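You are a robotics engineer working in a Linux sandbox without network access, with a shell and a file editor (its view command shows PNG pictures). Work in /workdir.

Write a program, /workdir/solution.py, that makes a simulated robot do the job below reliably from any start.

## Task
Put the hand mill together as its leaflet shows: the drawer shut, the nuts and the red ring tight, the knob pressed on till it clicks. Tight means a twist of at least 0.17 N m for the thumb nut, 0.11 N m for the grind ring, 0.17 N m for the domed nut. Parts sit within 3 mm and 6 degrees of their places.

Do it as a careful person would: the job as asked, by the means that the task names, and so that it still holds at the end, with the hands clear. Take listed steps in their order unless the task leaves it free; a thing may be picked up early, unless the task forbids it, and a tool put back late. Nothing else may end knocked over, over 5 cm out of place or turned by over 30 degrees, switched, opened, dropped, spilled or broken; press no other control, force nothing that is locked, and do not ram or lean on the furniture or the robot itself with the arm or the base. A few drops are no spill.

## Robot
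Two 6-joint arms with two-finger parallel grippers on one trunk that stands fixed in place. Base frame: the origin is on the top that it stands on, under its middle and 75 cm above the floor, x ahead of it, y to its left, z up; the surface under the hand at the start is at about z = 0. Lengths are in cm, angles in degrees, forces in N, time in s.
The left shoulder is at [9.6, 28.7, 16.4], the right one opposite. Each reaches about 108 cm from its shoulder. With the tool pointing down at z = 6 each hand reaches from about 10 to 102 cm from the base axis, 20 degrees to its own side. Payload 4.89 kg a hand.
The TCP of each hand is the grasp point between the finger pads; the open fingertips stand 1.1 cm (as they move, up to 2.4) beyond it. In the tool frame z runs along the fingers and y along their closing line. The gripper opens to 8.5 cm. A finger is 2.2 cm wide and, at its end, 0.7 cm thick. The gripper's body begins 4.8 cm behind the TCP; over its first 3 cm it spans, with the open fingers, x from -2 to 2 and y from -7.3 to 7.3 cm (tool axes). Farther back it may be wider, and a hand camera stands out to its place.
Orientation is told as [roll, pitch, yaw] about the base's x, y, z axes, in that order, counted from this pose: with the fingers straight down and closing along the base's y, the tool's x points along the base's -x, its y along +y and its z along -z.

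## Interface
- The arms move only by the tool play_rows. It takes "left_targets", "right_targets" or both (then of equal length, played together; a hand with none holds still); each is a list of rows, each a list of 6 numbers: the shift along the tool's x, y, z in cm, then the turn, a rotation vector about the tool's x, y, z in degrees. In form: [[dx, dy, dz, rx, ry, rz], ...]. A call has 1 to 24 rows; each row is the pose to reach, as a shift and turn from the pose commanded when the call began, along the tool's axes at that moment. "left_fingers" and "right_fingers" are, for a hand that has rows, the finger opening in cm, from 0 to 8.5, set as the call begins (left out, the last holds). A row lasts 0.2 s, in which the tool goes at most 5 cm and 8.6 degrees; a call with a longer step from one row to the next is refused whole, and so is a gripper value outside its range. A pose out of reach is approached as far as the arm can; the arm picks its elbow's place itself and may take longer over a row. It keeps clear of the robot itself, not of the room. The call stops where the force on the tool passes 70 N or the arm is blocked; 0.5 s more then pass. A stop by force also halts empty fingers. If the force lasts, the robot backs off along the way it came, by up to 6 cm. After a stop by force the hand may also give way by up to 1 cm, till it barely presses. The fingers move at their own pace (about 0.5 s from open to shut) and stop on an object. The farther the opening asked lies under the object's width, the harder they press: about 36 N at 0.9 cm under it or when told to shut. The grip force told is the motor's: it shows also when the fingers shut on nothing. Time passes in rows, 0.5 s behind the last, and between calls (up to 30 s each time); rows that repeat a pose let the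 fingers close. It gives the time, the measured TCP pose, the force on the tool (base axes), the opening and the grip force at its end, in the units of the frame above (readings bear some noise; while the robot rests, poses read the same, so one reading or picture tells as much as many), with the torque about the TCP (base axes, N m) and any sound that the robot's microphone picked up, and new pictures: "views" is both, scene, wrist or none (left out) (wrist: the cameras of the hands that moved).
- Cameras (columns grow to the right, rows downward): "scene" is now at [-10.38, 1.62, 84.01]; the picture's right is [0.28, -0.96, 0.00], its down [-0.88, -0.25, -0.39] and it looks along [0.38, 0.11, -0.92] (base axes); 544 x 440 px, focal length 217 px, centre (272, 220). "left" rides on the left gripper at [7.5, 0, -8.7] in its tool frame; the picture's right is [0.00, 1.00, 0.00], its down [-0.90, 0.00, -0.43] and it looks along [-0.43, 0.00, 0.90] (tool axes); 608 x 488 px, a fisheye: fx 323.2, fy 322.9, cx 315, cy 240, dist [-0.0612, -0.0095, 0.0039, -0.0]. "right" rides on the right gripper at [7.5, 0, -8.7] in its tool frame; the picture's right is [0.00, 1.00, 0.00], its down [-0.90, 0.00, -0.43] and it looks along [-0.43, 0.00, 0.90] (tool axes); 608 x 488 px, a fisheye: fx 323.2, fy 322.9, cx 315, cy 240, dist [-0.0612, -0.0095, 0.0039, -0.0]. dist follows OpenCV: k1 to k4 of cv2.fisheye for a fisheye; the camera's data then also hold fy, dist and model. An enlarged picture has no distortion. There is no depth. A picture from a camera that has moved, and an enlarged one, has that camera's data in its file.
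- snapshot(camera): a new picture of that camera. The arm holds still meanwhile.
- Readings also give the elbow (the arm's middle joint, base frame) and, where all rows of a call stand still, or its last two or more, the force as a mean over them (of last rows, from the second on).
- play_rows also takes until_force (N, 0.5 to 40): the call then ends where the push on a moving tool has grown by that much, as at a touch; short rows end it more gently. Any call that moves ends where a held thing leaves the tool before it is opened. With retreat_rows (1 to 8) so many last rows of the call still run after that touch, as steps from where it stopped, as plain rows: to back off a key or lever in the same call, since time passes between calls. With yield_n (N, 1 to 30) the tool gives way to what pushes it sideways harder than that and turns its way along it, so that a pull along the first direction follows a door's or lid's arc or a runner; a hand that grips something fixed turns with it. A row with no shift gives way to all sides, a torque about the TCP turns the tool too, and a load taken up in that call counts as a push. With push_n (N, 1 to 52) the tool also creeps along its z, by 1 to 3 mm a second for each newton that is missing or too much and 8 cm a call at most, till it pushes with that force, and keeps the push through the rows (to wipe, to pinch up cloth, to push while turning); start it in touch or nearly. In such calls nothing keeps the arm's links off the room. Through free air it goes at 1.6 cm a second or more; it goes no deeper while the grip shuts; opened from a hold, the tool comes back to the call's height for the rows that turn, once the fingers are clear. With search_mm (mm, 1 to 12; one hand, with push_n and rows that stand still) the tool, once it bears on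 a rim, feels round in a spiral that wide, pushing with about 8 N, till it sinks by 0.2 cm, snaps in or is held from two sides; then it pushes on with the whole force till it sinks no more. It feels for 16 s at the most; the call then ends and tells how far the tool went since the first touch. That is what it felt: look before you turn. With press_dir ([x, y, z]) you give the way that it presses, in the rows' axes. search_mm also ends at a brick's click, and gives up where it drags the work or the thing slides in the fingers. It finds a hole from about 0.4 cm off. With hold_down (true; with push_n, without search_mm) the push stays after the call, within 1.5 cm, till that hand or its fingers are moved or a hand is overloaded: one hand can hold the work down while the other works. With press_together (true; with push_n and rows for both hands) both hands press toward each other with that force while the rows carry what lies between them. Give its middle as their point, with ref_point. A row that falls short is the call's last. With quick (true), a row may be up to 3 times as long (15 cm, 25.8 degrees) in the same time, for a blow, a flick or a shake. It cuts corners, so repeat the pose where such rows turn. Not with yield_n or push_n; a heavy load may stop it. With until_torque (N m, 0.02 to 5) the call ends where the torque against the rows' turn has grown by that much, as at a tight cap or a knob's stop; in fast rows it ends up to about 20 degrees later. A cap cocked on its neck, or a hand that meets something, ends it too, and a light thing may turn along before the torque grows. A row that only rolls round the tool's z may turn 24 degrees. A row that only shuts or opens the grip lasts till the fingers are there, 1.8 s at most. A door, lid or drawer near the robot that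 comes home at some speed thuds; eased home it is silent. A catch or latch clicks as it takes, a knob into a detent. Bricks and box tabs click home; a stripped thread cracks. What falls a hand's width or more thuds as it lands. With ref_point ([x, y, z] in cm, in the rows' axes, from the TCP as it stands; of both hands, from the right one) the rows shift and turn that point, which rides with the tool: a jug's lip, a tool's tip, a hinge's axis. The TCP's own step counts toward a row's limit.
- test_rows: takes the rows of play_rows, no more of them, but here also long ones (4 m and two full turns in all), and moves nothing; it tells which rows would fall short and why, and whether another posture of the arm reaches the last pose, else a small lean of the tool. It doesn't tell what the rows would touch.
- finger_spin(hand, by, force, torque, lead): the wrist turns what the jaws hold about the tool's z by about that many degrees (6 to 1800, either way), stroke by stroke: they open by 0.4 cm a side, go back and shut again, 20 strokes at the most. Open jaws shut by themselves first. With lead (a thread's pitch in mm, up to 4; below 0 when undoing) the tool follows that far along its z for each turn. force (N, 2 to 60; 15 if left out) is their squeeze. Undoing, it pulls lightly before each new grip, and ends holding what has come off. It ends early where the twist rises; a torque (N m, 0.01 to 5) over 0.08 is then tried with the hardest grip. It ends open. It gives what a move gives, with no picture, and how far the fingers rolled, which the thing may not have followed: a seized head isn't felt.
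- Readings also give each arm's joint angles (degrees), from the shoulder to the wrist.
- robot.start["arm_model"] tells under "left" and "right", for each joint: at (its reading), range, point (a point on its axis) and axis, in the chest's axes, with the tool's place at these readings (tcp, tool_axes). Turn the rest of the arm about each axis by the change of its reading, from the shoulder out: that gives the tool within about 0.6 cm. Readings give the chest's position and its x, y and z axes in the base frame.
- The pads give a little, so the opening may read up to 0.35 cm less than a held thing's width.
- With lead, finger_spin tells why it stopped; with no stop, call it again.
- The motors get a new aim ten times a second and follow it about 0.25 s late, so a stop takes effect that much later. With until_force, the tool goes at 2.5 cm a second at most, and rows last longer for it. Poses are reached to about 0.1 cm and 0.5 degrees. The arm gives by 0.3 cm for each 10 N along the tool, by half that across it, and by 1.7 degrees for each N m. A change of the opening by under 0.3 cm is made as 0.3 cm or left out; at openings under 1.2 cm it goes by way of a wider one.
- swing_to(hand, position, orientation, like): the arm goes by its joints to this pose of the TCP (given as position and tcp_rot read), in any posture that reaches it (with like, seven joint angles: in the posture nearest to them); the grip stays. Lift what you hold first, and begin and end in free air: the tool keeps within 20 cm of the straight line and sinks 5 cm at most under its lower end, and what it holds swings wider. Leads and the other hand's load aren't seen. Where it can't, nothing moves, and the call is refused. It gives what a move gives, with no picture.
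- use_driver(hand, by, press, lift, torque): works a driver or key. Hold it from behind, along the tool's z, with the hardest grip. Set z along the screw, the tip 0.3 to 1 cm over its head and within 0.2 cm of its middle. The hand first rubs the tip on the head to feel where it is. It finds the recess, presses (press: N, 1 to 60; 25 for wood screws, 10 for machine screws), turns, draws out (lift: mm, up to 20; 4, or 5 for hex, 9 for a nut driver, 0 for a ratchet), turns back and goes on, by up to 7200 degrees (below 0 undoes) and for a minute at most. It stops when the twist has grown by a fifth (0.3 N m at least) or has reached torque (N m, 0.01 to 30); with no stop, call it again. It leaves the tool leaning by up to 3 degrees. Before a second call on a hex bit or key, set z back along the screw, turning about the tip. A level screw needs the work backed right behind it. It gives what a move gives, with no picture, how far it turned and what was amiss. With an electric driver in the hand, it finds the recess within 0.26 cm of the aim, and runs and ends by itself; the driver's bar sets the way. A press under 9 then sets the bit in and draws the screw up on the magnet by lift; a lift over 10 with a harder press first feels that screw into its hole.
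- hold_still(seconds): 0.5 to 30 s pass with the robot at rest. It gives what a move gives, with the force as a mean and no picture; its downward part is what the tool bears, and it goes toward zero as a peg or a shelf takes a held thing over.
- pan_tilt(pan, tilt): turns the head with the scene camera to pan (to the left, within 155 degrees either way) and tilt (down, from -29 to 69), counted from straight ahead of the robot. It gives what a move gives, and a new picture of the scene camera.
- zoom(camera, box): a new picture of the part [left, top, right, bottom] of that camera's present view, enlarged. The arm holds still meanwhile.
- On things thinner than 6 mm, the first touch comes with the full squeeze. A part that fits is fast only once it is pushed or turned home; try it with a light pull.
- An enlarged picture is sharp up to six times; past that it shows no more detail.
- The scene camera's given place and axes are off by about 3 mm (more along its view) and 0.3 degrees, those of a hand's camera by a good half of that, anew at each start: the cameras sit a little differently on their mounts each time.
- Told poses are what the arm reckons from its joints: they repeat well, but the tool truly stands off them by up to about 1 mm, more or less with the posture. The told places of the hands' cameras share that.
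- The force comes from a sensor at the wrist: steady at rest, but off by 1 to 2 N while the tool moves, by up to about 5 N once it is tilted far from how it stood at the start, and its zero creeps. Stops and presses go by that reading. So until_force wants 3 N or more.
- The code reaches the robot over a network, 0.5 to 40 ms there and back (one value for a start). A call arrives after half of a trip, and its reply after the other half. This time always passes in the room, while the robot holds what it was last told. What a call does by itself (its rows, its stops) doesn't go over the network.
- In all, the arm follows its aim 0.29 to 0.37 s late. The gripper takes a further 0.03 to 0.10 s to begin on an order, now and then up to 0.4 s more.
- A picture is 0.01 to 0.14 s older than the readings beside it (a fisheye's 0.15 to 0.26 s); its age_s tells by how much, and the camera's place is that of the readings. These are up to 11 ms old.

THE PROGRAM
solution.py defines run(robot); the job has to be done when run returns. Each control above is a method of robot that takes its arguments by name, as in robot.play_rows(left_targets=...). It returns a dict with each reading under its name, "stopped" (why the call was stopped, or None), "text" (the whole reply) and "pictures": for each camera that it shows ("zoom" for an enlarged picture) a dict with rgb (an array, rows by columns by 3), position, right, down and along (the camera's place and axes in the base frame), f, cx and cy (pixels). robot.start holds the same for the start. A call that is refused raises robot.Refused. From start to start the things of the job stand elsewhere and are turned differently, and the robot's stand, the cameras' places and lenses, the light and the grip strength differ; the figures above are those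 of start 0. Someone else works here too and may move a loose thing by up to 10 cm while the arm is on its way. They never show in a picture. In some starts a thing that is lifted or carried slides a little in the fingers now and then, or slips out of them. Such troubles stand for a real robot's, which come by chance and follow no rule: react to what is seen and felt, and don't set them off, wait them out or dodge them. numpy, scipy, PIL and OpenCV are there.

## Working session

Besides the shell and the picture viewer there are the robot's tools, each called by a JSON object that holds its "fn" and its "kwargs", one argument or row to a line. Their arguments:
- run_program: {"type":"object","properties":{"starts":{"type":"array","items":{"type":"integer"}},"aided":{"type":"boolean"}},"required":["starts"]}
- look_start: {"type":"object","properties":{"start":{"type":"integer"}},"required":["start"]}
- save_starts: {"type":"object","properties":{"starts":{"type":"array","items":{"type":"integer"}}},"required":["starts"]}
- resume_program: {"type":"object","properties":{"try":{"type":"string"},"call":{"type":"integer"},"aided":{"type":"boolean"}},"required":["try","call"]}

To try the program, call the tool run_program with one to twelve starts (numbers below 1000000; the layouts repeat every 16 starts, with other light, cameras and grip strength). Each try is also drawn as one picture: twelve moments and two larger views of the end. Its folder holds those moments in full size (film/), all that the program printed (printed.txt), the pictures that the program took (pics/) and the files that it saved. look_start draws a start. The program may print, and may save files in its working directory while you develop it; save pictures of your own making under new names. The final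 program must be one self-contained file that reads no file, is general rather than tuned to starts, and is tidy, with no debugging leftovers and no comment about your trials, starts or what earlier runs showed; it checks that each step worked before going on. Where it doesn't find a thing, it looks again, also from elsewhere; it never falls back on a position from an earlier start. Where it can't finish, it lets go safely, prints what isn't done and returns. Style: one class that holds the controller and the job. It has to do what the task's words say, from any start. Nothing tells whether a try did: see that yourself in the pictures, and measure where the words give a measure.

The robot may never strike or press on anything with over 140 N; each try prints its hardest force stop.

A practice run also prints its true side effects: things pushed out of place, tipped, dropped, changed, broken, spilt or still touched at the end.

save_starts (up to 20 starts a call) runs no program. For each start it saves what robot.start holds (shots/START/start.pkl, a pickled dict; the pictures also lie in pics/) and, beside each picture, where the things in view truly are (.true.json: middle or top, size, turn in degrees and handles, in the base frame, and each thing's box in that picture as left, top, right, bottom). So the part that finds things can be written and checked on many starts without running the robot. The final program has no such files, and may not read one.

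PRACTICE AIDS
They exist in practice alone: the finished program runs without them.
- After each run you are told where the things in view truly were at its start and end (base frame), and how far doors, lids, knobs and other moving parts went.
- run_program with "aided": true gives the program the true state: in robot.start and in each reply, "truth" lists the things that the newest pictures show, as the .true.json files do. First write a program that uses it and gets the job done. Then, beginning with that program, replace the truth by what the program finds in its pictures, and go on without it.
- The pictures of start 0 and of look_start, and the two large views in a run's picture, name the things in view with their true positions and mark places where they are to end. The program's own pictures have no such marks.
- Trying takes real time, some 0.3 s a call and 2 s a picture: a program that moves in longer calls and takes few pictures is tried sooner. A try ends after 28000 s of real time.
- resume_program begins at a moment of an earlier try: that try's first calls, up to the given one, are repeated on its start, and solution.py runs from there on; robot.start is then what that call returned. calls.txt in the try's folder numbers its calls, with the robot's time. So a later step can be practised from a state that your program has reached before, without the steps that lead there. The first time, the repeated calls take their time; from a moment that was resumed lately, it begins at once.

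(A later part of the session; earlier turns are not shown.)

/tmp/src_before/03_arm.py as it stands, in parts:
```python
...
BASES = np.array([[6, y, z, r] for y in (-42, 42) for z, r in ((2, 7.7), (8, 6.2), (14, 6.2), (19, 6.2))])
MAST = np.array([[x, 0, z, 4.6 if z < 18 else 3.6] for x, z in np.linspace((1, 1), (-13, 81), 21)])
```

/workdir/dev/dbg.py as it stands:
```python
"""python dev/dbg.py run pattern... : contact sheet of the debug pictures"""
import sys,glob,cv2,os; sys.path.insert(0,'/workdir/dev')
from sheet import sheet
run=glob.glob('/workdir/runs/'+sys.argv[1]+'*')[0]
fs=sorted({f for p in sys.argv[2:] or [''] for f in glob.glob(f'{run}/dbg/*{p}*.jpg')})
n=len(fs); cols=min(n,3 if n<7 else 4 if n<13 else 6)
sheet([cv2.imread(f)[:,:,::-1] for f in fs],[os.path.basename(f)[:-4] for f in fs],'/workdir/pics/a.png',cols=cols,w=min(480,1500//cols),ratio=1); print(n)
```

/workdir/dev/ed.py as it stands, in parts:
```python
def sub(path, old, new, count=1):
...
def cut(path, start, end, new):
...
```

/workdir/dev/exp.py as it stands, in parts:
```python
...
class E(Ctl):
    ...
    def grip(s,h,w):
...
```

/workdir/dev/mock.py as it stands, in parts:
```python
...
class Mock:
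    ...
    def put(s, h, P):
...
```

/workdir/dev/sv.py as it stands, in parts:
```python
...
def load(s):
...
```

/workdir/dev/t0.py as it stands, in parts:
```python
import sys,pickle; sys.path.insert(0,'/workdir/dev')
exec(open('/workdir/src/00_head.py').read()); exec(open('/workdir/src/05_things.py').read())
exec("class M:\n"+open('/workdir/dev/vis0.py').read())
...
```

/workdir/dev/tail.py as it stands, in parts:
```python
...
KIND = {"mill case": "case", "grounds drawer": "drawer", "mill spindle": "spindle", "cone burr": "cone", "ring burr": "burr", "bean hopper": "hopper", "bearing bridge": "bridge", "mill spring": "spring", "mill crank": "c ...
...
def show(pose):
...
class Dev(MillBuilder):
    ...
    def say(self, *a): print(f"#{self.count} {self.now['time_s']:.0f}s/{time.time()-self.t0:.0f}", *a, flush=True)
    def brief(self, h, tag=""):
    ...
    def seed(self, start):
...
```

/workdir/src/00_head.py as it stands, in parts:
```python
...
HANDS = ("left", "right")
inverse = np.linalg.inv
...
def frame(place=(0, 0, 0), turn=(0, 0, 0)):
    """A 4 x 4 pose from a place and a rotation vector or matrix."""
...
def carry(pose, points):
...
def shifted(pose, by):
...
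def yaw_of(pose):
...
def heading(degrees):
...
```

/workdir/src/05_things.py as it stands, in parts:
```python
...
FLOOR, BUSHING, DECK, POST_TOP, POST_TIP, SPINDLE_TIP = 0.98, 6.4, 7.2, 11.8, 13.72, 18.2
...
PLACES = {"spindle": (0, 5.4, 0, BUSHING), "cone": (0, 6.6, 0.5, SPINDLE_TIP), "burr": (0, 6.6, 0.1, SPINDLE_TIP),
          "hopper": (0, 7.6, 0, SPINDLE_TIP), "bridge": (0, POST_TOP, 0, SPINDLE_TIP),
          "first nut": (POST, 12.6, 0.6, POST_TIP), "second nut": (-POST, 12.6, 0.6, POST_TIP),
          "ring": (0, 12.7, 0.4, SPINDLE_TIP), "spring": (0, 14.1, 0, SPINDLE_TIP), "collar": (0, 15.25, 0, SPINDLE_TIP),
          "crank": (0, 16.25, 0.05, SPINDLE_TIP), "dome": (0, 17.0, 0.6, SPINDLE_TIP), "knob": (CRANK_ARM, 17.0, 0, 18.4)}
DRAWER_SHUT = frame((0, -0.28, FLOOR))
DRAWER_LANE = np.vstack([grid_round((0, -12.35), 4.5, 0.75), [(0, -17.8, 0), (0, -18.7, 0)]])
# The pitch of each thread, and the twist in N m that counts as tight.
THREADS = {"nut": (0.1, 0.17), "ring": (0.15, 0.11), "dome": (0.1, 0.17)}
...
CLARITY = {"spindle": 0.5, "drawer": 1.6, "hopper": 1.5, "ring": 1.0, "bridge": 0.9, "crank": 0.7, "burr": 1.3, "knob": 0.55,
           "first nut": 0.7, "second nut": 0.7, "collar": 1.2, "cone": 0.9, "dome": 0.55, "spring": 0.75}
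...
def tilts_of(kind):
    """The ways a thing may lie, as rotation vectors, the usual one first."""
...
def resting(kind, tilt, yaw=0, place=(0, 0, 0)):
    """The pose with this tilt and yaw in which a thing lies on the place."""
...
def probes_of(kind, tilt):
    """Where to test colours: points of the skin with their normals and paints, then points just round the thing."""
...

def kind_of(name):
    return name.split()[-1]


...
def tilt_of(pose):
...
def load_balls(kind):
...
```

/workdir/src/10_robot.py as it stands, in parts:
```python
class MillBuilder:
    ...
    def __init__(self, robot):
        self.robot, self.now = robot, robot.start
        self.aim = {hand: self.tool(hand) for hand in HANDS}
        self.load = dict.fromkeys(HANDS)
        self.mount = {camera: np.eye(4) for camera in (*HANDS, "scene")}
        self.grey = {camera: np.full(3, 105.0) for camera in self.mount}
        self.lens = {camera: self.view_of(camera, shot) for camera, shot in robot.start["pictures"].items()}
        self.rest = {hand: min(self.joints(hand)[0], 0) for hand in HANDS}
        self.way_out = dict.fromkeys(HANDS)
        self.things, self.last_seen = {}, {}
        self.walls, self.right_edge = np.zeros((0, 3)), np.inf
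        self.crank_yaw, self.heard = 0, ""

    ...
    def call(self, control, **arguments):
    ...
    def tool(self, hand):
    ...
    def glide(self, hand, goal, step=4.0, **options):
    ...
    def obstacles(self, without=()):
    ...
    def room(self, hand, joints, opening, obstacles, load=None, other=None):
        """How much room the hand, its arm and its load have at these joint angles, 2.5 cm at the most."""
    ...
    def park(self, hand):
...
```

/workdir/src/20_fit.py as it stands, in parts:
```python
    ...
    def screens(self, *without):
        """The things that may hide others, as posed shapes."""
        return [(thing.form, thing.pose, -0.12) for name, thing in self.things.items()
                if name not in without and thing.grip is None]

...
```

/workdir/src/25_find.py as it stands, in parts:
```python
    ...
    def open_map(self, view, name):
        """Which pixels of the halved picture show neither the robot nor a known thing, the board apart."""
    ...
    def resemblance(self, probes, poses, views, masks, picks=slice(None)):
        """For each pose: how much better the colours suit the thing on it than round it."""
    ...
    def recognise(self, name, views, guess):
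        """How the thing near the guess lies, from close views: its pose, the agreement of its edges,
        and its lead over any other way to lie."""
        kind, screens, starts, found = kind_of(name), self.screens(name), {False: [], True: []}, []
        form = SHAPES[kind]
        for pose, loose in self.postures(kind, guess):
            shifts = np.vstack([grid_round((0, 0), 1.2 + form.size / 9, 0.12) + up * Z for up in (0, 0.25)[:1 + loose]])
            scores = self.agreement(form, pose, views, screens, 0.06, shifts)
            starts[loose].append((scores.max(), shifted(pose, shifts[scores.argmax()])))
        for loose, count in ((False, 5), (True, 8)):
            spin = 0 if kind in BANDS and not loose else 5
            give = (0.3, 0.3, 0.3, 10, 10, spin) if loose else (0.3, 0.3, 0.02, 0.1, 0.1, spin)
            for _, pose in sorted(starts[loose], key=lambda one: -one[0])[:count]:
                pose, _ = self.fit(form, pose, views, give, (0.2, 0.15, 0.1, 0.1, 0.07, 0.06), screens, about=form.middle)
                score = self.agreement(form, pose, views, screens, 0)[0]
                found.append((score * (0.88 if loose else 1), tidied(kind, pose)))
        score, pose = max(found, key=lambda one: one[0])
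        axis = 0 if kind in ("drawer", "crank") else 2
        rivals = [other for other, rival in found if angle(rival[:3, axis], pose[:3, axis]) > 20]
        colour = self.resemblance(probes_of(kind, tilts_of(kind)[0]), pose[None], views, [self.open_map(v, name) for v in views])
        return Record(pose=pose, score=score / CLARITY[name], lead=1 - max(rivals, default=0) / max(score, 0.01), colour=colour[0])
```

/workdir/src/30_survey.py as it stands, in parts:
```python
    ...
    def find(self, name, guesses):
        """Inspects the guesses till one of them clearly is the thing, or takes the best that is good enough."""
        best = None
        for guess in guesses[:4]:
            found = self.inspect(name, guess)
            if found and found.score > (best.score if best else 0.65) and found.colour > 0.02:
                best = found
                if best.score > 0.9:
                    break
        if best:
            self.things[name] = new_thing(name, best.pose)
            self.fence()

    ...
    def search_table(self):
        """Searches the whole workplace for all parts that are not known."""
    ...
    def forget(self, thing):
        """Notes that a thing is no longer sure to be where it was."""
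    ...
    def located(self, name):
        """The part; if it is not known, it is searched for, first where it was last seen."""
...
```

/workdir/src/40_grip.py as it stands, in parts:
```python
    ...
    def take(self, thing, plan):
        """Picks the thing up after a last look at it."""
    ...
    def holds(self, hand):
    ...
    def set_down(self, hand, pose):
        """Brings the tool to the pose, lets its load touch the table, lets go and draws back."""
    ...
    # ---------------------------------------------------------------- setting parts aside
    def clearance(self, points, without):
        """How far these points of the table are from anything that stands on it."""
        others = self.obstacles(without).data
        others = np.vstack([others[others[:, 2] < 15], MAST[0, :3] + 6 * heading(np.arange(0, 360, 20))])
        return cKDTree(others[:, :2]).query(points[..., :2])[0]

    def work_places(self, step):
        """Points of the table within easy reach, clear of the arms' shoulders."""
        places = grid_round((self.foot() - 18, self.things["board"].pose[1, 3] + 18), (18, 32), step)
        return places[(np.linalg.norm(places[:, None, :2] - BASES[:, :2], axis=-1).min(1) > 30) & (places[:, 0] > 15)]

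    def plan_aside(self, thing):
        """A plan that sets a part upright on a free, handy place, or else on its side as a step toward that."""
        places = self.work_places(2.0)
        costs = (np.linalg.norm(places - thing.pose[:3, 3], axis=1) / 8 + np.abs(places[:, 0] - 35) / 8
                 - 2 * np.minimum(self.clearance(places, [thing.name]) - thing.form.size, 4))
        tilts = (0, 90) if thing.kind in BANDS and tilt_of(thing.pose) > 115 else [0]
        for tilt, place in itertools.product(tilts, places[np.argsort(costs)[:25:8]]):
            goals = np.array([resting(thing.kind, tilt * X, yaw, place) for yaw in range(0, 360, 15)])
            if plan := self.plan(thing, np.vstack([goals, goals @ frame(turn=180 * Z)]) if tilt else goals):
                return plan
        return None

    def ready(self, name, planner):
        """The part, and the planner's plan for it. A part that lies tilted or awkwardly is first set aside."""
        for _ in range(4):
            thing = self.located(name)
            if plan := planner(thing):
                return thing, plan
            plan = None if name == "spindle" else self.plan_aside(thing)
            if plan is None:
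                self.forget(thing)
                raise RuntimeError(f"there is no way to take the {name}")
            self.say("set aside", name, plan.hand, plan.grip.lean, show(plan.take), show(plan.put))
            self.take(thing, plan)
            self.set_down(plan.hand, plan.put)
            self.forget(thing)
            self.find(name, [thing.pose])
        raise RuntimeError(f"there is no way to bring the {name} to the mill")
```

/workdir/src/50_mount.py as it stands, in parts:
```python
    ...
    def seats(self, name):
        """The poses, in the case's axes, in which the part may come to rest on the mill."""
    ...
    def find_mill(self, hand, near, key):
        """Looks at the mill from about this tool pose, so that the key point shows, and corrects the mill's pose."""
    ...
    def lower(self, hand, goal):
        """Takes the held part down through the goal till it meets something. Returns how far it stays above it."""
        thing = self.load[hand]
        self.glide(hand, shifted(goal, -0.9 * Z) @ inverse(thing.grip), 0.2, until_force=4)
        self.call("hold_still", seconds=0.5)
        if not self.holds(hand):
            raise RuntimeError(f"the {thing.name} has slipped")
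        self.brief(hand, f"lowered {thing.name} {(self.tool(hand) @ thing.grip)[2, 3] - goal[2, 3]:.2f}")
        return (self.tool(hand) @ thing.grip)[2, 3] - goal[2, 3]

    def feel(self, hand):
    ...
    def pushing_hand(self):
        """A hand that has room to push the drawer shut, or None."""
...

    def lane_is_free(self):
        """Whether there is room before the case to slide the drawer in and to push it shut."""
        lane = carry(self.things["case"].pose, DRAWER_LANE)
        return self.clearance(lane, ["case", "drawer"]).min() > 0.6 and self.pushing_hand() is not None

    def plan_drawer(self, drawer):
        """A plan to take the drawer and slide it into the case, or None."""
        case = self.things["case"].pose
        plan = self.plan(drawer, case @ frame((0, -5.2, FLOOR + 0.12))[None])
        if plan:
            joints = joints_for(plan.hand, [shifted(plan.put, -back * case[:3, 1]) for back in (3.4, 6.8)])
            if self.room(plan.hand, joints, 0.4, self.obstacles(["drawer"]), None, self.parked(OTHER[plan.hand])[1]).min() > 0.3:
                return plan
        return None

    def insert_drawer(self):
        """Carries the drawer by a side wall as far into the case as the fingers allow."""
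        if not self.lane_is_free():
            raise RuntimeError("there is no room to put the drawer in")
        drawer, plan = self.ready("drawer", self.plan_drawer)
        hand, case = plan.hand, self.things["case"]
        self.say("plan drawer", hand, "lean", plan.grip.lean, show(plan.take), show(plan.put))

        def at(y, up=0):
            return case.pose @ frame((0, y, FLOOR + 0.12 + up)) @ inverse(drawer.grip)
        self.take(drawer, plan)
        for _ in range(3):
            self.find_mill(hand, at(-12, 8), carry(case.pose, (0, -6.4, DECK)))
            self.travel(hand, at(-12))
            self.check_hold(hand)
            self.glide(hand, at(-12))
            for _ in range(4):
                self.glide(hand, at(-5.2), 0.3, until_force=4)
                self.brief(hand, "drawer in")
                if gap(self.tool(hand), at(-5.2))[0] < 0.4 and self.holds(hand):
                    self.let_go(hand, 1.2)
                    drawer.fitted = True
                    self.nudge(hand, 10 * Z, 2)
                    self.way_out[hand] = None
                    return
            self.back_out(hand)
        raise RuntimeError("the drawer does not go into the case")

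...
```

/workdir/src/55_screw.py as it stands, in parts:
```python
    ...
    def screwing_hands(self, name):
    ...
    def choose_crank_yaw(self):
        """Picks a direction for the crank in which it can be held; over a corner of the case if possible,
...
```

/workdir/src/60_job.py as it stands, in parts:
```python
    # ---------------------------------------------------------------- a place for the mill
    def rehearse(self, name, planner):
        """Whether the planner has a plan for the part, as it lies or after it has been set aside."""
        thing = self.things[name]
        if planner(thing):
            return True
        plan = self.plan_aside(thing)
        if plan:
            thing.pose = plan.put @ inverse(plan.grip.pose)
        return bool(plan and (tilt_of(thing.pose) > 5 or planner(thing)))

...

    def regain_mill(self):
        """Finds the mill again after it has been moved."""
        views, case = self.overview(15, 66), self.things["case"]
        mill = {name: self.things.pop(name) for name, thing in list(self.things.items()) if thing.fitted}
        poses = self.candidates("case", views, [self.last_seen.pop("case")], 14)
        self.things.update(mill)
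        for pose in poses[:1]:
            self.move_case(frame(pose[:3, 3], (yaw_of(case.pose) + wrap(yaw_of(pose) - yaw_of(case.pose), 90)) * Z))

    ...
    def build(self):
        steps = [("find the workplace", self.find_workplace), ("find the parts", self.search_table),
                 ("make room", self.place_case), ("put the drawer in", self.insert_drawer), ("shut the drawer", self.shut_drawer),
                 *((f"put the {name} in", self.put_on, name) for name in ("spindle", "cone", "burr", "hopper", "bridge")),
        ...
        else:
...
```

View /workdir/pics/a.png

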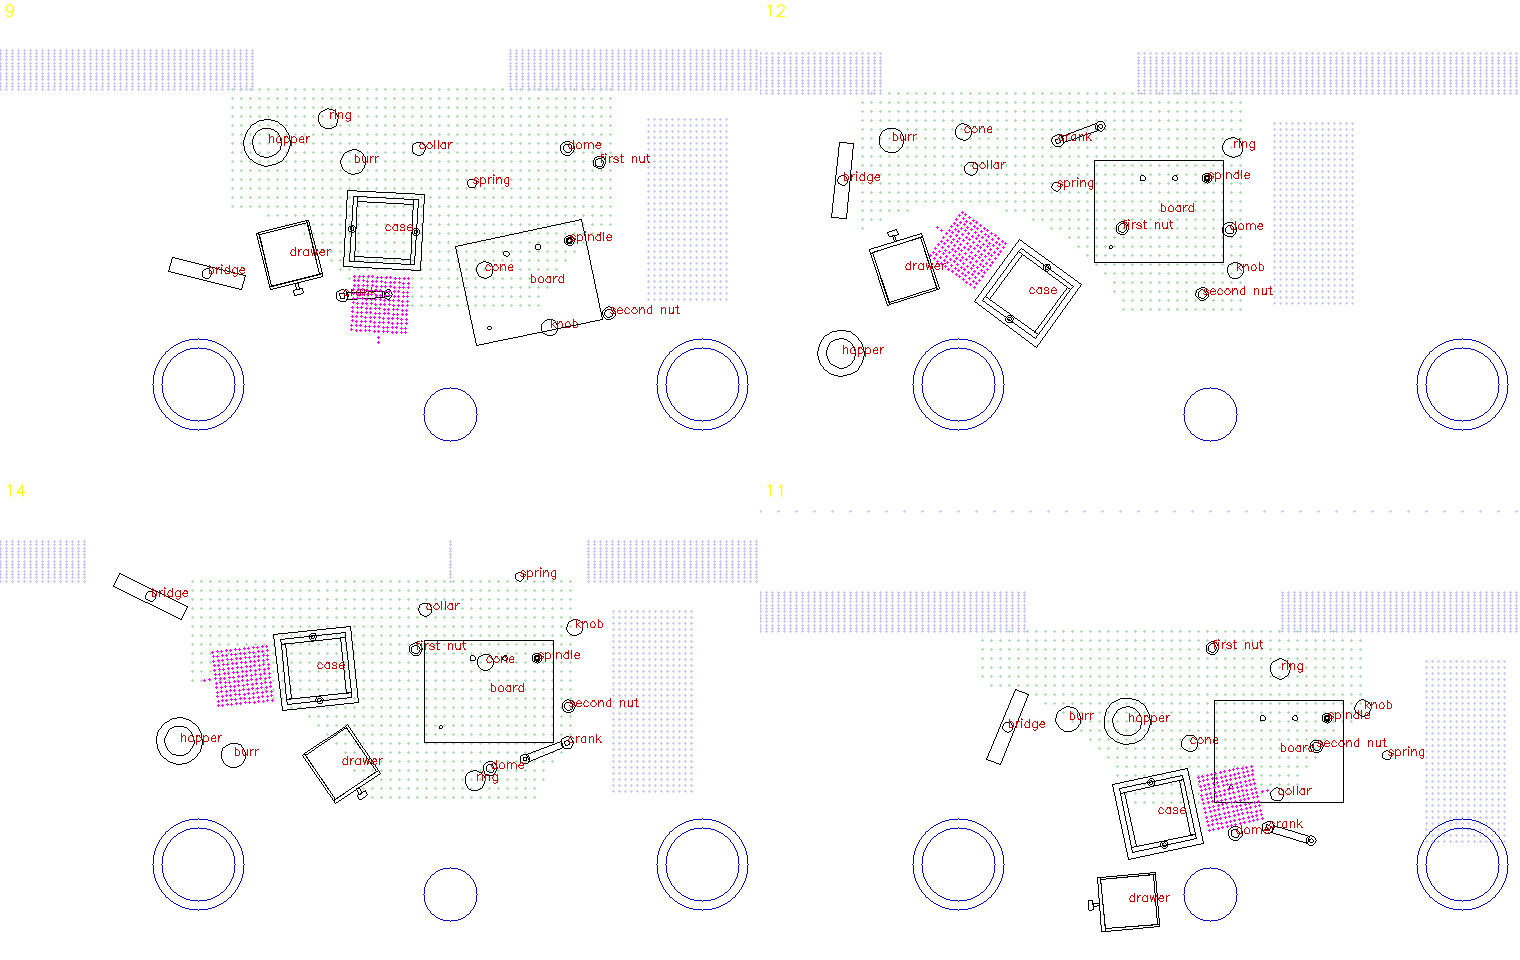

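```bash
cd /workdir && grep "judge" runs/031_start14/printed.txt | cut -c1-170; python dev/dbg.py 031_start14 "judge_first" "judge_second" "judge_dome" judge_ring
```

```text
#54 138s/62 judge spindle 2 r [40.28 -14.65 0.39 y164.4 t0.1] score 0.83 lead 1.00 colour 0.00 | true err [0.02 0.14 0.01] yaw -90 tilt 0
#59 152s/71 judge spindle 2 l [52.85 35.12 0.51 y1.0 t89.9] score 0.24 lead 0.13 colour 0.04 | true err [-12.66 -43.22   6.27] yaw -90 tilt 0
#64 165s/77 judge spindle 2 l [51.13 56.20 1.47 y89.0 t91.2] score 0.24 lead 0.20 colour 0.26 | true err [-17.22 -70.59   5.46] yaw -90 tilt 0
#69 177s/83 judge spindle 2 l [54.06 43.16 0.95 y0.9 t88.9] score 0.29 lead 0.12 colour 0.05 | true err [-13.86 -51.26   5.72] yaw -90 tilt 0
#73 186s/88 judge spindle 2 l [70.81 56.39 1.13 y-90.0 t90.2] score 0.20 lead 0.35 colour -0.08 | true err [-24.11 -70.89   5.69] yaw -90 tilt 0
#78 200s/96 judge drawer 2 l [22.74 18.11 -0.03 y-56.1 t0.0] score 1.18 lead 0.31 colour 0.21 | true err [-0.1  -0.    0.04] yaw -56 tilt 0
#82 208s/102 judge hopper 2 l [25.00 43.51 1.68 y41.3 t39.4] score 0.02 lead 0.09 colour 0.05 | true err [ 0.62  2.59 -1.2 ] yaw 175 tilt 0
#86 216s/107 judge hopper 2 l [9.64 39.02 1.68 y4.0 t40.7] score 0.13 lead 0.04 colour -0.00 | true err [16.76  7.45 -1.17] yaw 175 tilt 0
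#91 228s/114 judge hopper 2 l [27.40 39.38 6.01 y1.1 t142.4] score -0.03 lead 8.19 colour 0.00 | true err [-0.93  7.   -2.25] yaw 175 tilt 0
#96 241s/121 judge hopper 2 l [35.23 60.87 3.15 y-0.3 t79.5] score 0.21 lead 0.87 colour 0.01 | true err [ -8.72 -13.7   -1.43] yaw 175 tilt 0
#101 258s/128 judge ring 2 l [25.96 -10.99 2.22 y-78.9 t100.9] score 0.08 lead 0.11 colour -0.00 | true err [-5.38  6.93 -1.39] yaw -19 tilt 0
#106 270s/134 judge ring 2 l [33.38 -19.34 1.63 y150.5 t71.8] score 0.00 lead 2.01 colour -0.00 | true err [-13.81  14.57  -1.15] yaw -19 tilt 0
#110 278s/138 judge ring 2 l [25.98 -2.72 2.19 y-75.9 t101.5] score 0.04 lead 1.41 colour -0.00 | true err [-5.41 -1.31 -1.35] yaw -19 tilt 0
#115 290s/144 judge ring 2 l [45.29 -12.66 1.70 y-98.6 t76.3] score 0.06 lead 0.14 colour -0.00 | true err [-24.72   8.36  -1.17] yaw -19 tilt 0
#120 305s/153 judge bridge 2 l [50.61 49.98 0.02 y-115.8 t0.0] score 1.32 lead 0.69 colour 0.53 | true err [-0.01 -0.08 -0.02] yaw 64 tilt 0
#124 318s/161 judge crank 2 l [43.38 29.58 1.06 y-171.5 t86.3] score 0.41 lead 0.11 colour -0.00 | true err [-15.03 -44.05   0.15] yaw 111 tilt 0
#129 331s/169 judge crank 2 l [54.41 39.84 1.51 y-95.3 t91.6] score 0.28 lead 0.00 colour -0.02 | true err [-28.08 -52.41  -0.28] yaw 111 tilt 0
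#134 343s/176 judge crank 2 l [53.98 26.41 0.66 y-89.0 t81.6] score 0.34 lead 0.29 colour 0.00 | true err [-30.23 -38.88   0.28] yaw 111 tilt 0
#138 354s/184 judge crank 2 l [40.68 27.84 0.00 y170.1 t0.0] score 0.12 lead 0.14 colour 0.04 | true err [-12.18 -44.57  -0.  ] yaw 111 tilt 0
#142 364s/190 judge burr 2 l [24.15 36.17 -0.00 y-153.9 t0.0] score 1.03 lead 0.36 colour 0.36 | true err [-0.05 -0.07  0.  ] yaw 147 tilt 0
#146 373s/196 judge collar 2 l [20.29 68.39 1.44 y-89.1 t81.7] score 0.22 lead 0.74 colour 0.00 | true err [ 28.51 -64.28  -1.1 ] yaw 132 tilt 0
#151 385s/202 judge collar 2 l [50.42 54.61 1.35 y64.2 t84.1] score 0.28 lead 0.39 colour 0.00 | true err [ -2.39 -50.33  -0.99] yaw 132 tilt 0
#156 397s/207 judge collar 2 l [27.06 45.53 0.00 y77.9 t0.0] score 0.14 lead 0.28 colour 0.04 | true err [ 21.34 -41.43  -0.01] yaw 132 tilt 0
#160 404s/211 judge collar 2 l [-1.57 55.11 1.36 y179.9 t86.9] score 0.49 lead 0.06 colour 0.20 | true err [ 49.97 -51.42  -0.98] yaw 132 tilt 0
#164 410s/216 judge cone 2 l [20.36 68.40 1.84 y-89.4 t82.2] score 0.25 lead 0.56 colour 0.00 | true err [ 20.13 -74.29   0.34] yaw 29 tilt 0
#168 420s/222 judge cone 2 l [49.91 55.80 1.25 y-0.1 t100.1] score 0.36 lead 0.36 colour 0.01 | true err [-10.31 -60.82   1.21] yaw 29 tilt 0
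#172 429s/227 judge cone 2 l [55.39 40.75 1.63 y171.6 t96.4] score 0.20 lead 0.07 colour 0.00 | true err [-15.92 -47.54   0.77] yaw 29 tilt 0
#177 440s/232 judge cone 2 l [51.88 32.91 1.07 y90.9 t77.5] score 0.18 lead 0.14 colour 0.01 | true err [-13.16 -38.83   1.04] yaw 29 tilt 0
#181 449s/238 judge dome 2 l [52.91 35.37 1.26 y92.8 t73.8] score 0.60 lead 0.30 colour -0.02 | true err [-31.82 -42.11  -0.6 ] yaw 142 tilt 180
#185 456s/243 judge dome 2 l [53.18 39.79 0.89 y91.3 t72.3] score 0.73 lead 0.57 colour 0.00 | true err [-32.09 -46.51  -0.25] yaw 142 tilt 180
#189 464s/248 judge dome 2 l [50.86 53.49 1.41 y-115.9 t93.8] score 0.14 lead 0.04 colour 0.01 | true err [-28.19 -60.56  -0.45] yaw 142 tilt 180
#193 474s/254 judge dome 2 l [18.99 67.44 0.52 y63.9 t47.8] score -0.01 lead 1.65 colour 0.00 | true err [  2.34 -73.86  -0.2 ] yaw 142 tilt 180
#198 488s/262 judge spring 2 l [53.38 57.25 0.51 y-2.6 t88.7] score 0.61 lead 0.25 colour -0.03 | true err [  0.55 -68.25   0.08] yaw -70 tilt 0
#203 498s/267 judge spring 2 l [55.51 54.75 0.72 y177.0 t76.1] score 0.68 lead 0.64 colour 0.06 | true err [ -1.64 -66.93  -0.26] yaw -70 tilt 0
#208 510s/274 judge spring 2 l [54.72 33.29 0.72 y-96.1 t79.9] score 0.63 lead 0.35 colour -0.02 | true err [ -0.23 -44.96  -0.22] yaw -70 tilt 0
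#213 520s/279 judge spring 2 l [53.76 40.10 0.56 y90.8 t73.3] score 0.38 lead 0.13 colour -0.35 | true err [ -0.44 -51.71  -0.13] yaw -70 tilt 0
#232 566s/301 judge spindle 2 l [40.34 -14.47 0.40 y-151.2 t0.1] score 0.85 lead 1.00 colour 0.12 | true err [-0.04 -0.04 -0.  ] yaw -90 tilt 0
#237 581s/309 judge hopper 2 l [26.51 45.14 -0.03 y-46.0 t0.0] score 1.07 lead 0.69 colour 0.30 | true err [-0.01 -0.04  0.03] yaw 175 tilt 0
#243 600s/317 judge ring 2 l [19.96 -4.18 -0.01 y41.4 t0.0] score 0.91 lead 0.38 colour 0.26 | true err [-0.06 -0.02  0.01] yaw -19 tilt 0
#248 612s/326 judge crank 2 l [26.26 -19.45 0.03 y111.0 t0.0] score 1.30 lead 0.51 colour 0.34 | true err [-0.05 -0.05 -0.03] yaw 111 tilt 0
#255 634s/335 judge knob 2 r [45.33 -20.92 -0.01 y-78.0 t0.0] score 1.04 lead 0.25 colour -0.00 | true err [0.07 0.12 0.01] yaw -40 tilt 0
#260 646s/342 judge knob 2 r [43.25 -13.94 1.68 y-93.0 t92.3] score 0.34 lead 0.47 colour 0.00 | true err [ 3.64 -6.94 -0.12] yaw -40 tilt 0
#264 654s/347 judge knob 2 r [46.44 -23.94 0.63 y-160.8 t72.5] score 0.09 lead 0.54 colour -0.00 | true err [-0.57  1.79  0.42] yaw -40 tilt 0
#269 668s/356 judge first nut 2 r [32.29 -19.94 0.00 y-132.7 t0.0] score 1.02 lead 0.52 colour -0.00 | true err [ 0.01  0.14 -0.  ] yaw -60 tilt 0
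#273 678s/361 judge first nut 2 r [41.78 4.80 1.08 y176.3 t97.1] score 0.64 lead 0.31 colour 0.00 | true err [-0.02  0.21  0.1 ] yaw 0 tilt 90
#278 694s/370 judge second nut 2 r [32.28 -19.93 -0.00 y-100.8 t0.0] score 0.98 lead 0.50 colour -0.00 | true err [0.02 0.13 0.  ] yaw -60 tilt 0
#282 704s/376 judge second nut 2 r [41.78 4.80 1.11 y176.6 t97.2] score 0.64 lead 0.34 colour 0.00 | true err [-0.03  0.21  0.08] yaw 0 tilt 90
#286 712s/381 judge collar 2 r [48.45 3.97 -0.02 y20.9 t0.0] score 1.14 lead 0.58 colour 0.00 | true err [-0.05  0.13  0.01] yaw 132 tilt 0
#290 720s/386 judge collar 2 r [21.99 -6.64 0.65 y-30.3 t34.1] score 0.25 lead 0.12 colour 0.00 | true err [26.52 10.94 -0.59] yaw 132 tilt 0
#295 732s/392 judge collar 2 r [39.74 -5.42 2.12 y-30.5 t42.1] score 0.19 lead 0.03 colour 0.00 | true err [ 8.8   9.76 -2.03] yaw 132 tilt 0
#299 741s/397 judge collar 2 r [57.60 -25.70 1.08 y-175.6 t85.8] score 0.21 lead 0.08 colour 0.00 | true err [-9.17 29.39 -0.71] yaw 132 tilt 0
#304 754s/404 judge cone 2 r [39.60 -6.02 1.40 y-117.1 t0.0] score 1.01 lead 0.68 colour 0.00 | true err [0.   0.12 0.  ] yaw 29 tilt 0
#308 762s/409 judge cone 2 r [48.40 3.73 0.89 y-97.8 t35.5] score 0.24 lead 0.09 colour 0.00 | true err [-8.28 -9.7   0.68] yaw 29 tilt 0
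#314 780s/417 judge cone 2 l [23.06 55.97 1.49 y0.5 t97.7] score 0.16 lead 1.34 colour -0.01 | true err [ 16.53 -60.98   0.94] yaw 29 tilt 0
#319 793s/423 judge cone 2 l [55.46 42.20 1.26 y1.0 t73.5] score 0.19 lead 0.60 colour 0.02 | true err [-15.88 -47.23   0.78] yaw 29 tilt 0
#323 804s/429 judge dome 2 l [21.95 -6.71 1.69 y-27.8 t180.0] score 1.10 lead 0.56 colour 0.19 | true err [-0.05  0.01  0.06] yaw 142 tilt 180
28
```

View /workdir/pics/a.png

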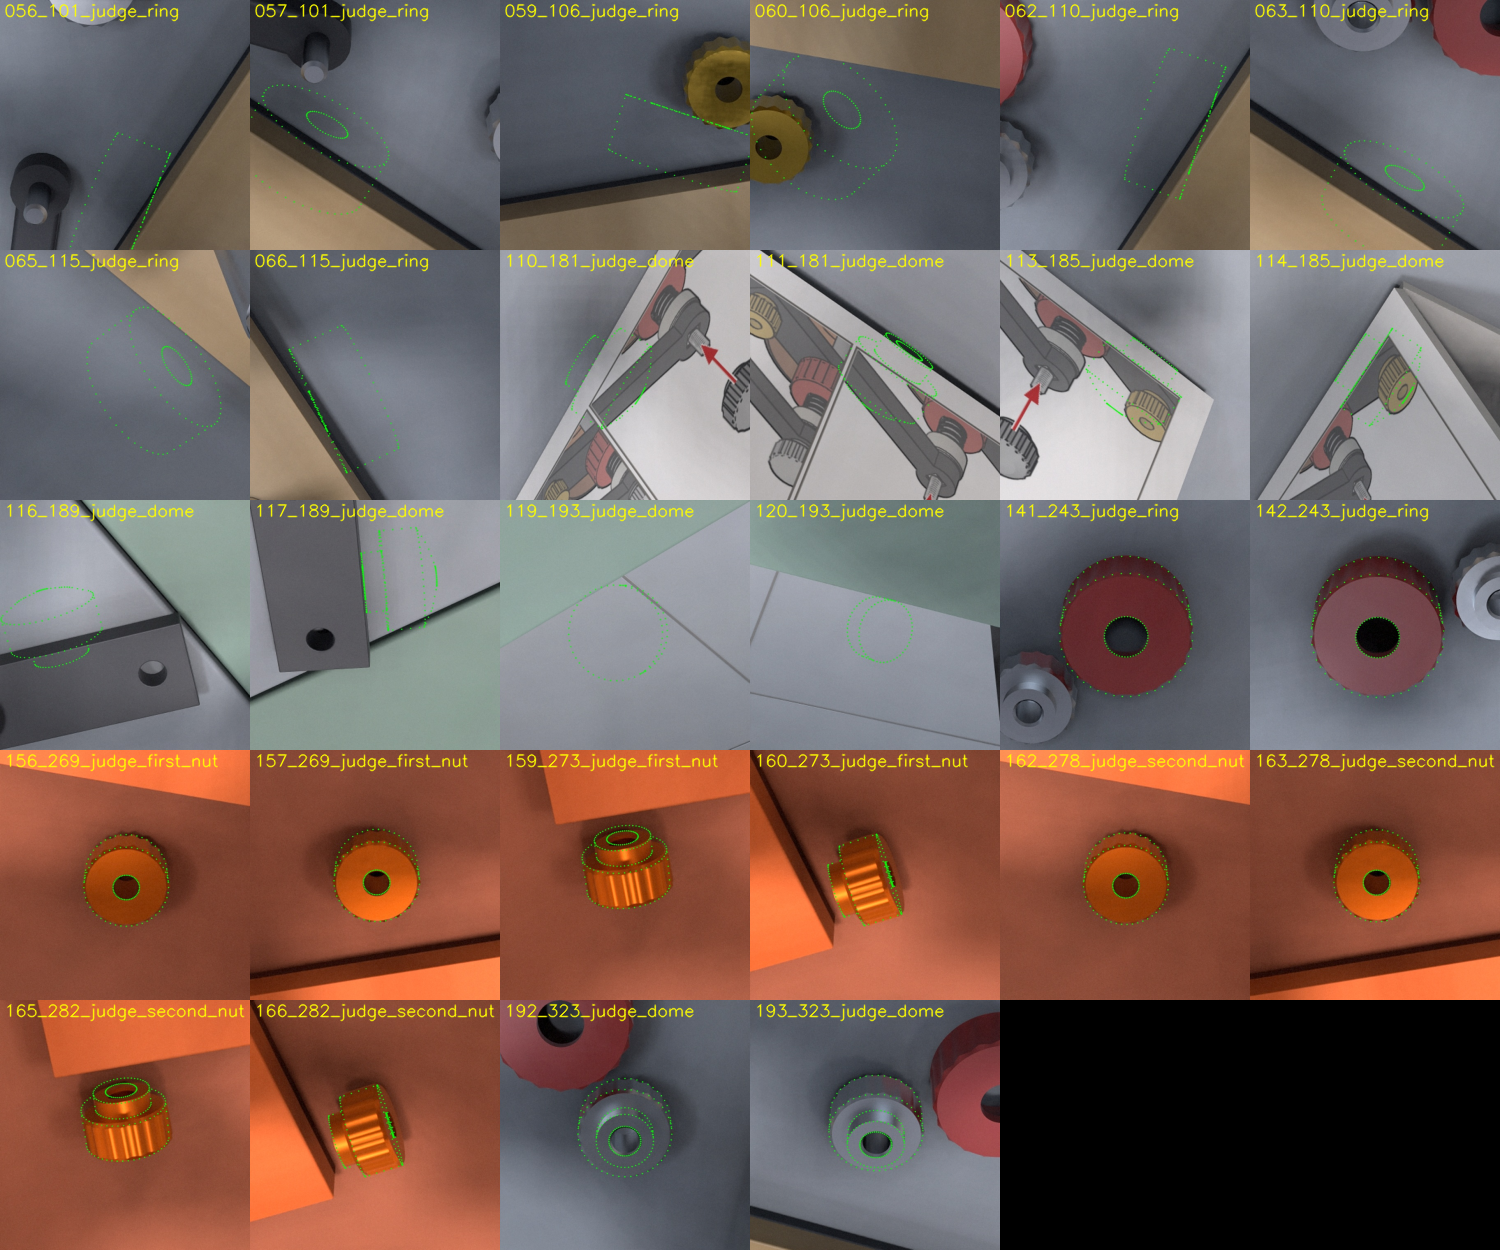

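```bash
cd /workdir && python - <<'E'
import sys; sys.path.insert(0,'dev')
from ed import sub,cut
cut('src/05_things.py','DRAWER_LANE =','# The pitch','')
sub('src/05_things.py','''def kind_of(name):''','''def bay_gaps(poses, points):
    """For each pose of the case: how far each point is from the case, and from the drawer's lane before it."""
    x, y, _ = np.moveaxis((points - poses[..., None, :3, 3]) @ poses[..., :3, :3], -1, 0)
    return np.array([np.maximum(abs(x), abs(y)) - 6.4, np.maximum(abs(x) - 4.5, abs(y + 12.5) - 6.1)])


def kind_of(name):''')
sub('src/10_robot.py','self.crank_yaw, self.heard = 0, ""','self.bay, self.crank_yaw, self.heard = None, 0, ""')
sub('src/20_fit.py','''        return [(thing.form, thing.pose, -0.12) for name, thing in self.things.items()''','''        return [(thing.form, thing.pose, 0.2 if name == "leaflet" else -0.12) for name, thing in self.things.items()''')
sub('src/25_find.py','''        colour = self.resemblance(probes_of(kind, tilts_of(kind)[0]), pose[None], views, [self.open_map(v, name) for v in views])
        return Record(pose=pose, score=score / CLARITY[name], lead=1 - max(rivals, default=0) / max(score, 0.01), colour=colour[0])''','''        probes = probes_of(kind, max(tilts_of(kind), key=lambda tilt: frame(turn=tilt)[2, :3] @ pose[2, :3]))
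        colour = self.resemblance(probes, pose[None], views, [self.open_map(view, name) for view in views])[0]
        return Record(pose=pose, score=score / CLARITY[name], lead=1 - max(rivals, default=0) / max(score, 0.01),
                      colour=1.0 if kind == "spindle" and tilt_of(pose) < 10 else colour)
''')
sub('src/30_survey.py','''found.score > (best.score if best else 0.65) and found.colour > 0.02:
                best = found
                if best.score > 0.9:''','''found.score > (best.score if best else 0.6) and found.colour > 0.08:
                best = found
                if best.score > 0.75 and best.colour > 0.15:''')
cut('src/40_grip.py','    def clearance(self, points, without):','    def work_places','''    def standing(self, without):
        """The ground plan of the mast and of all else that stands on the table, as points."""
        points = np.vstack([self.obstacles(without).data, MAST[0, :3] + 6 * heading(np.arange(0, 360, 15))])
        return np.unique((points[points[:, 2] < 15] * [1, 1, 0] / 0.7).round(), axis=0) * 0.7

''')
sub('src/40_grip.py','''        costs = (np.linalg.norm(places - thing.pose[:3, 3], axis=1) / 8 + np.abs(places[:, 0] - 35) / 8
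                 - 2 * np.minimum(self.clearance(places, [thing.name]) - thing.form.size, 4))
''','''        free = np.minimum(cKDTree(self.standing([thing.name])).query(places)[0], bay_gaps(self.bay, places).min(0))
        costs = (np.linalg.norm(places - thing.pose[:3, 3], axis=1) / 8 + np.abs(places[:, 0] - 35) / 8
                 - 2 * np.minimum(free - thing.form.size, 4))
''')
sub('src/40_grip.py','''    def ready(self, name, planner):''','''    def shift(self, thing, plan):
        """Carries a thing to another place on the table, and sees how it has come to stand."""
        self.say("shift", thing.name, plan.hand, plan.grip.lean, show(plan.take), show(plan.put))
        self.take(thing, plan)
        self.set_down(plan.hand, plan.put @ inverse(plan.grip.pose) @ inverse(thing.grip))
        if thing.name == "case":
            self.find_mill(plan.hand, self.aim[plan.hand], carry(thing.pose, DECK * Z))
        else:
            self.forget(thing)
            self.find(thing.name, [thing.pose])

    def ready(self, name, planner):''')
cut('src/40_grip.py','            self.say("set aside"','        raise RuntimeError(f"there is no way to bring','            self.shift(thing, plan)\n')
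cut('src/50_mount.py','    def lane_is_free(self):','    def plan_drawer(self, drawer):','')
sub('src/50_mount.py','''        if not self.lane_is_free():
            raise RuntimeError("there is no room to put the drawer in")
''','''        if self.bay is None:
            self.make_room()
''')
cut('src/60_job.py','    def rehearse(self, name, planner):','    def regain_mill(self):','''    def blockers(self, poses):
        """For each loose part: whether it is in the way of the case at these poses, or of the drawer's lane."""
        moved, blockers = np.abs(poses - self.things["case"].pose).max((1, 2)) > 0, {}
        for name in filter(self.things.__contains__, CLARITY):
            thing = self.things[name]
            beside, before = bay_gaps(poses, carry(thing.pose, load_balls(thing.kind)[:, :3])).min(-1)
            blockers[name] = moved & (beside < 1.3) | (before < 1.0) & (name != "drawer")
        return blockers

    def case_spots(self):
        """Poses in which the case could be worked on, the handiest first; as a rule that is where it stands."""
        case = self.things["case"].pose
        poses = np.array([case, *(frame(place, (yaw_of(case) + yaw) * Z)
                                  for place in self.work_places(1.5) for yaw in range(0, 360, 15))])
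        fixed = self.standing(["case", *CLARITY])
        beside, before = np.hstack([bay_gaps(part, fixed).min(-1) for part in np.array_split(poses, 50)])
        changes = np.linalg.norm((poses - case)[:, :2, [0, 3]], axis=1) @ (0.8, 1 / 30)
        costs = (np.linalg.norm(poses[:, :2, 3] - (36, 5), axis=1) / 8 + changes + 1.2 * sum(self.blockers(poses).values())
                 - np.minimum(beside, 4) / 4 - np.minimum(before, 3) / 4)
        costs[0], beside[0] = -np.inf, np.inf
        shoulders = np.linalg.norm(poses[:, None, :2, 3] - BASES[:, :2], axis=-1).min(1)
        costs[(beside < 1.3) | (before < 0.7) | (shoulders < 26)] = np.inf
        while costs.min() < np.inf:
            best = costs.argmin()
            yield poses[best] if best else case
            costs[np.abs(poses - poses[best])[:, :2, [0, 3]].max(1) @ (8, 1) < 4.5] = np.inf

    def imagine(self, thing, plan):
        """Supposes that the plan, if there is one, has been carried out."""
        if plan:
            thing.pose = plan.put @ inverse(plan.grip.pose)
        return plan

    def hitches(self):
        """Goes through the job in thought, and names each step for which there would be no room."""
        if not (self.pushing_hand() and self.choose_crank_yaw()):
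            yield from ("drawer", "dome")
        for name in filter(self.things.__contains__, ["drawer", *PLACES]):
            thing, planner = self.things[name], self.plan_drawer if name == "drawer" else self.plan_seat
            if not (planner(thing) or self.imagine(thing, self.plan_aside(thing)) and (tilt_of(thing.pose) > 5 or planner(thing))):
                yield name
            thing.pose = self.bay @ (DRAWER_SHUT if name == "drawer" else self.seats(name)[0])
            if thing.kind in THREADS and not self.screwing_hands(name):
                yield name

    def rehearse(self, pose, most):
        """The moves that clear the way and bring the case to the pose, and how many hitches would remain."""
        real, self.things = self.things, {name: Record(**vars(thing)) for name, thing in self.things.items()}
        self.bay, case = pose, self.things["case"]
        moves = [(name, self.imagine(self.things[name], self.plan_aside(self.things[name])))
                 for name, blocks in self.blockers(pose[None]).items() if blocks[0]]
        if pose is not case.pose:
            moves.append(("case", self.imagine(case, self.plan(case, pose[None], 0))))
        hitches = list(itertools.islice(self.hitches(), most)) if all(plan for _, plan in moves) else [None] * most
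        self.say("spot", show(pose), [(name, bool(plan)) for name, plan in moves], hitches[:3])
        self.things, self.bay = real, None
        return moves, len(hitches)

    def make_room(self):
        """Finds a place for the mill with room for every step, and moves what has to be moved for that."""
        self.located("drawer")
        best, fewest = None, 4
        for pose in itertools.islice(self.case_spots(), 14):
            moves, hitches = self.rehearse(pose, fewest)
            if hitches < fewest:
                best, fewest = (pose, moves), hitches
            if not fewest:
                break
        if best is None:
            raise RuntimeError("there is no room to work on the mill")
        for name, plan in best[1]:
            self.shift(self.things[name], plan)
        self.bay = self.things["case"].pose
        if best[1]:
            self.search_table()

''')
sub('src/60_job.py','("make room", self.place_case)','("make room", self.make_room)')
sub('src/60_job.py','best, fewest = (pose, moves), hitches','best, fewest = moves, hitches')
sub('src/60_job.py','in best[1]:','in best:')
sub('src/60_job.py','if best[1]:','if best:')
sub('src/50_mount.py','''        if self.bay is None:
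            self.make_room()
''','')
# lower twice before feeling
sub('src/50_mount.py','''        self.glide(hand, shifted(goal, -0.9 * Z) @ inverse(thing.grip), 0.2, until_force=4)
        self.call("hold_still", seconds=0.5)
        if not self.holds(hand):
            raise RuntimeError(f"the {thing.name} has slipped")
        self.brief(hand, f"lowered {thing.name} {(self.tool(hand) @ thing.grip)[2, 3] - goal[2, 3]:.2f}")
        return (self.tool(hand) @ thing.grip)[2, 3] - goal[2, 3]
''','''        for force in (4, 5, 6):
            self.glide(hand, shifted(goal, -0.9 * Z) @ inverse(thing.grip), 0.2, until_force=force)
            self.call("hold_still", seconds=0.5)
            if not self.holds(hand):
                raise RuntimeError(f"the {thing.name} has slipped")
            left = (self.tool(hand) @ thing.grip)[2, 3] - goal[2, 3]
            self.brief(hand, f"lowered {thing.name} {left:.2f}")
            if left < 0.2:
                break
        return left
''')
E
cat > dev/t18.py <<'E'
exec("".join(open(f).read() for f in sorted(__import__('glob').glob('/workdir/src/[0-8]*.py')))+open('/workdir/dev/tail.py').read())
from mock import Mock
for s in [int(x) for x in sys.argv[2:]][int(sys.argv[1])::2] or range(int(sys.argv[1]),16,2):
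    m=Mock(globals(),s); b=Dev(m); b.trace=lambda *a:None; t0=time.time()
    for h in HANDS: b.park(h)
    b.seed(s); b.say=lambda *a:print("   ",*a,flush=True); b.shift=lambda t,p:print("    shift",t.name,p.hand,show(p.put@inverse(p.grip.pose))); b.search_table=lambda:0
    for t in json.load(open(f'/workdir/dev/truth/{s}.json')):
        k=KIND.get(t['name'])
        if k and t['tilt']>3 and k!='collar':
            n=min((x for x in b.things.values() if x.kind==k),key=lambda x:np.linalg.norm(x.pose[:3,3]-t['centre'])); n.pose=resting(k,t['tilt']*X,t['yaw']+180*(s==14),(*t['centre'][:2],t['foot_top_z'][0]))
    print(f"L{s} {show(b.things['case'].pose)}")
    try: b.make_room()
    except RuntimeError as e: print(e)
    print("    crank",b.crank_yaw,f"{time.time()-t0:.0f}s",flush=True)
E
time dev/two.sh dev/t18.py 4 8 9 12 11 14 5 7 13 15 2>&1 | cut -c1-200
```

```text
Still running in the background as job /tmp/bash_jobs.1000/a4e3a7a52b68 (pid 5945).
```

```bash
cat /tmp/o0 /tmp/o1 | cut -c1-200
```

```text
L4 [44.30 16.20 0.00 y-72.0 t0.0]
    spot [44.30 16.20 0.00 y-72.0 t0.0] [('cone', True)] []
    shift cone right [33.77 25.50 0.00 y60.0 t0.0]
    crank -45 25s
L9 [31.60 11.00 0.00 y-93.0 t0.0]
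    spot [31.60 11.00 0.00 y-93.0 t0.0] [('crank', False)] [None, None, None]
    spot [34.07 10.80 0.00 y-153.0 t0.0] [('case', True)] ['drawer', 'dome', 'bridge']
    spot [32.57 9.30 0.00 y177.0 t0.0] [('case', True)] ['bridge']
    spot [35.57 7.80 0.00 y-108.0 t0.0] [('crank', False), ('case', True)] [None]
    spot [31.07 12.30 0.00 y-168.0 t0.0] [('case', True)] ['drawer']
    spot [41.57 6.30 0.00 y-93.0 t0.0] [('collar', True), ('case', True)] ['bridge']
    spot [34.07 10.80 0.00 y-78.0 t0.0] [('crank', False), ('case', True)] [None]
    spot [32.57 9.30 0.00 y-123.0 t0.0] [('crank', False), ('case', True)] [None]
    spot [29.57 9.30 0.00 y162.0 t0.0] [('case', True)] ['bridge']
    spot [37.07 4.80 0.00 y-153.0 t0.0] [('collar', True), ('case', True)] ['drawer']
    spot [37.07 10.80 0.00 y-138.0 t0.0] [('burr', True), ('case', True)] ['drawer']
    spot [26.57 10.80 0.00 y-93.0 t0.0] [('crank', False), ('case', True)] [None]
    spot [29.57 13.80 0.00 y-78.0 t0.0] [('crank', False), ('case', True)] [None]
    spot [32.57 13.80 0.00 y-63.0 t0.0] [('crank', False), ('case', True)] [None]
    shift case left [32.57 9.30 0.00 y177.0 t0.0]
    crank 45 555s
L8 [35.40 8.80 0.00 y70.0 t0.0]
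    spot [32.13 12.70 0.00 y100.0 t0.0] [('case', True)] ['drawer', 'dome']
    spot [32.13 9.70 0.00 y115.0 t0.0] [('case', True)] []
    shift case left [32.13 9.70 0.00 y115.0 t0.0]
    crank -45 42s
L12 [21.10 30.30 0.00 y144.0 t0.0]
    spot [34.93 34.00 0.00 y-141.0 t0.0] [('case', True)] ['drawer', 'dome']
    spot [33.43 29.50 0.00 y174.0 t0.0] [('spring', True), ('case', True)] []
    shift spring left [46.43 32.50 0.00 y0.0 t0.0]
    shift case left [33.43 29.50 0.00 y174.0 t0.0]
    crank 45 86s
L14 [38.60 22.30 0.00 y-174.0 t0.0]
    spot [38.60 22.30 0.00 y-174.0 t0.0] [] ['first nut', 'crank', 'dome']
    spot [38.17 16.00 0.00 y-174.0 t0.0] [('case', True)] ['first nut', 'crank', 'dome']
    spot [42.67 16.00 0.00 y-174.0 t0.0] [('case', True)] ['first nut', 'crank', 'dome']
    spot [38.17 19.00 0.00 y-159.0 t0.0] [('case', True)] ['first nut', 'crank', 'dome']
    spot [39.67 19.00 0.00 y171.0 t0.0] [('case', True)] ['first nut', 'crank', 'dome']
    spot [39.67 16.00 0.00 y-144.0 t0.0] [('case', True)] ['drawer', 'dome', 'first nut']
    spot [38.17 16.00 0.00 y-99.0 t0.0] [('case', True)] ['drawer', 'dome', 'first nut']
```

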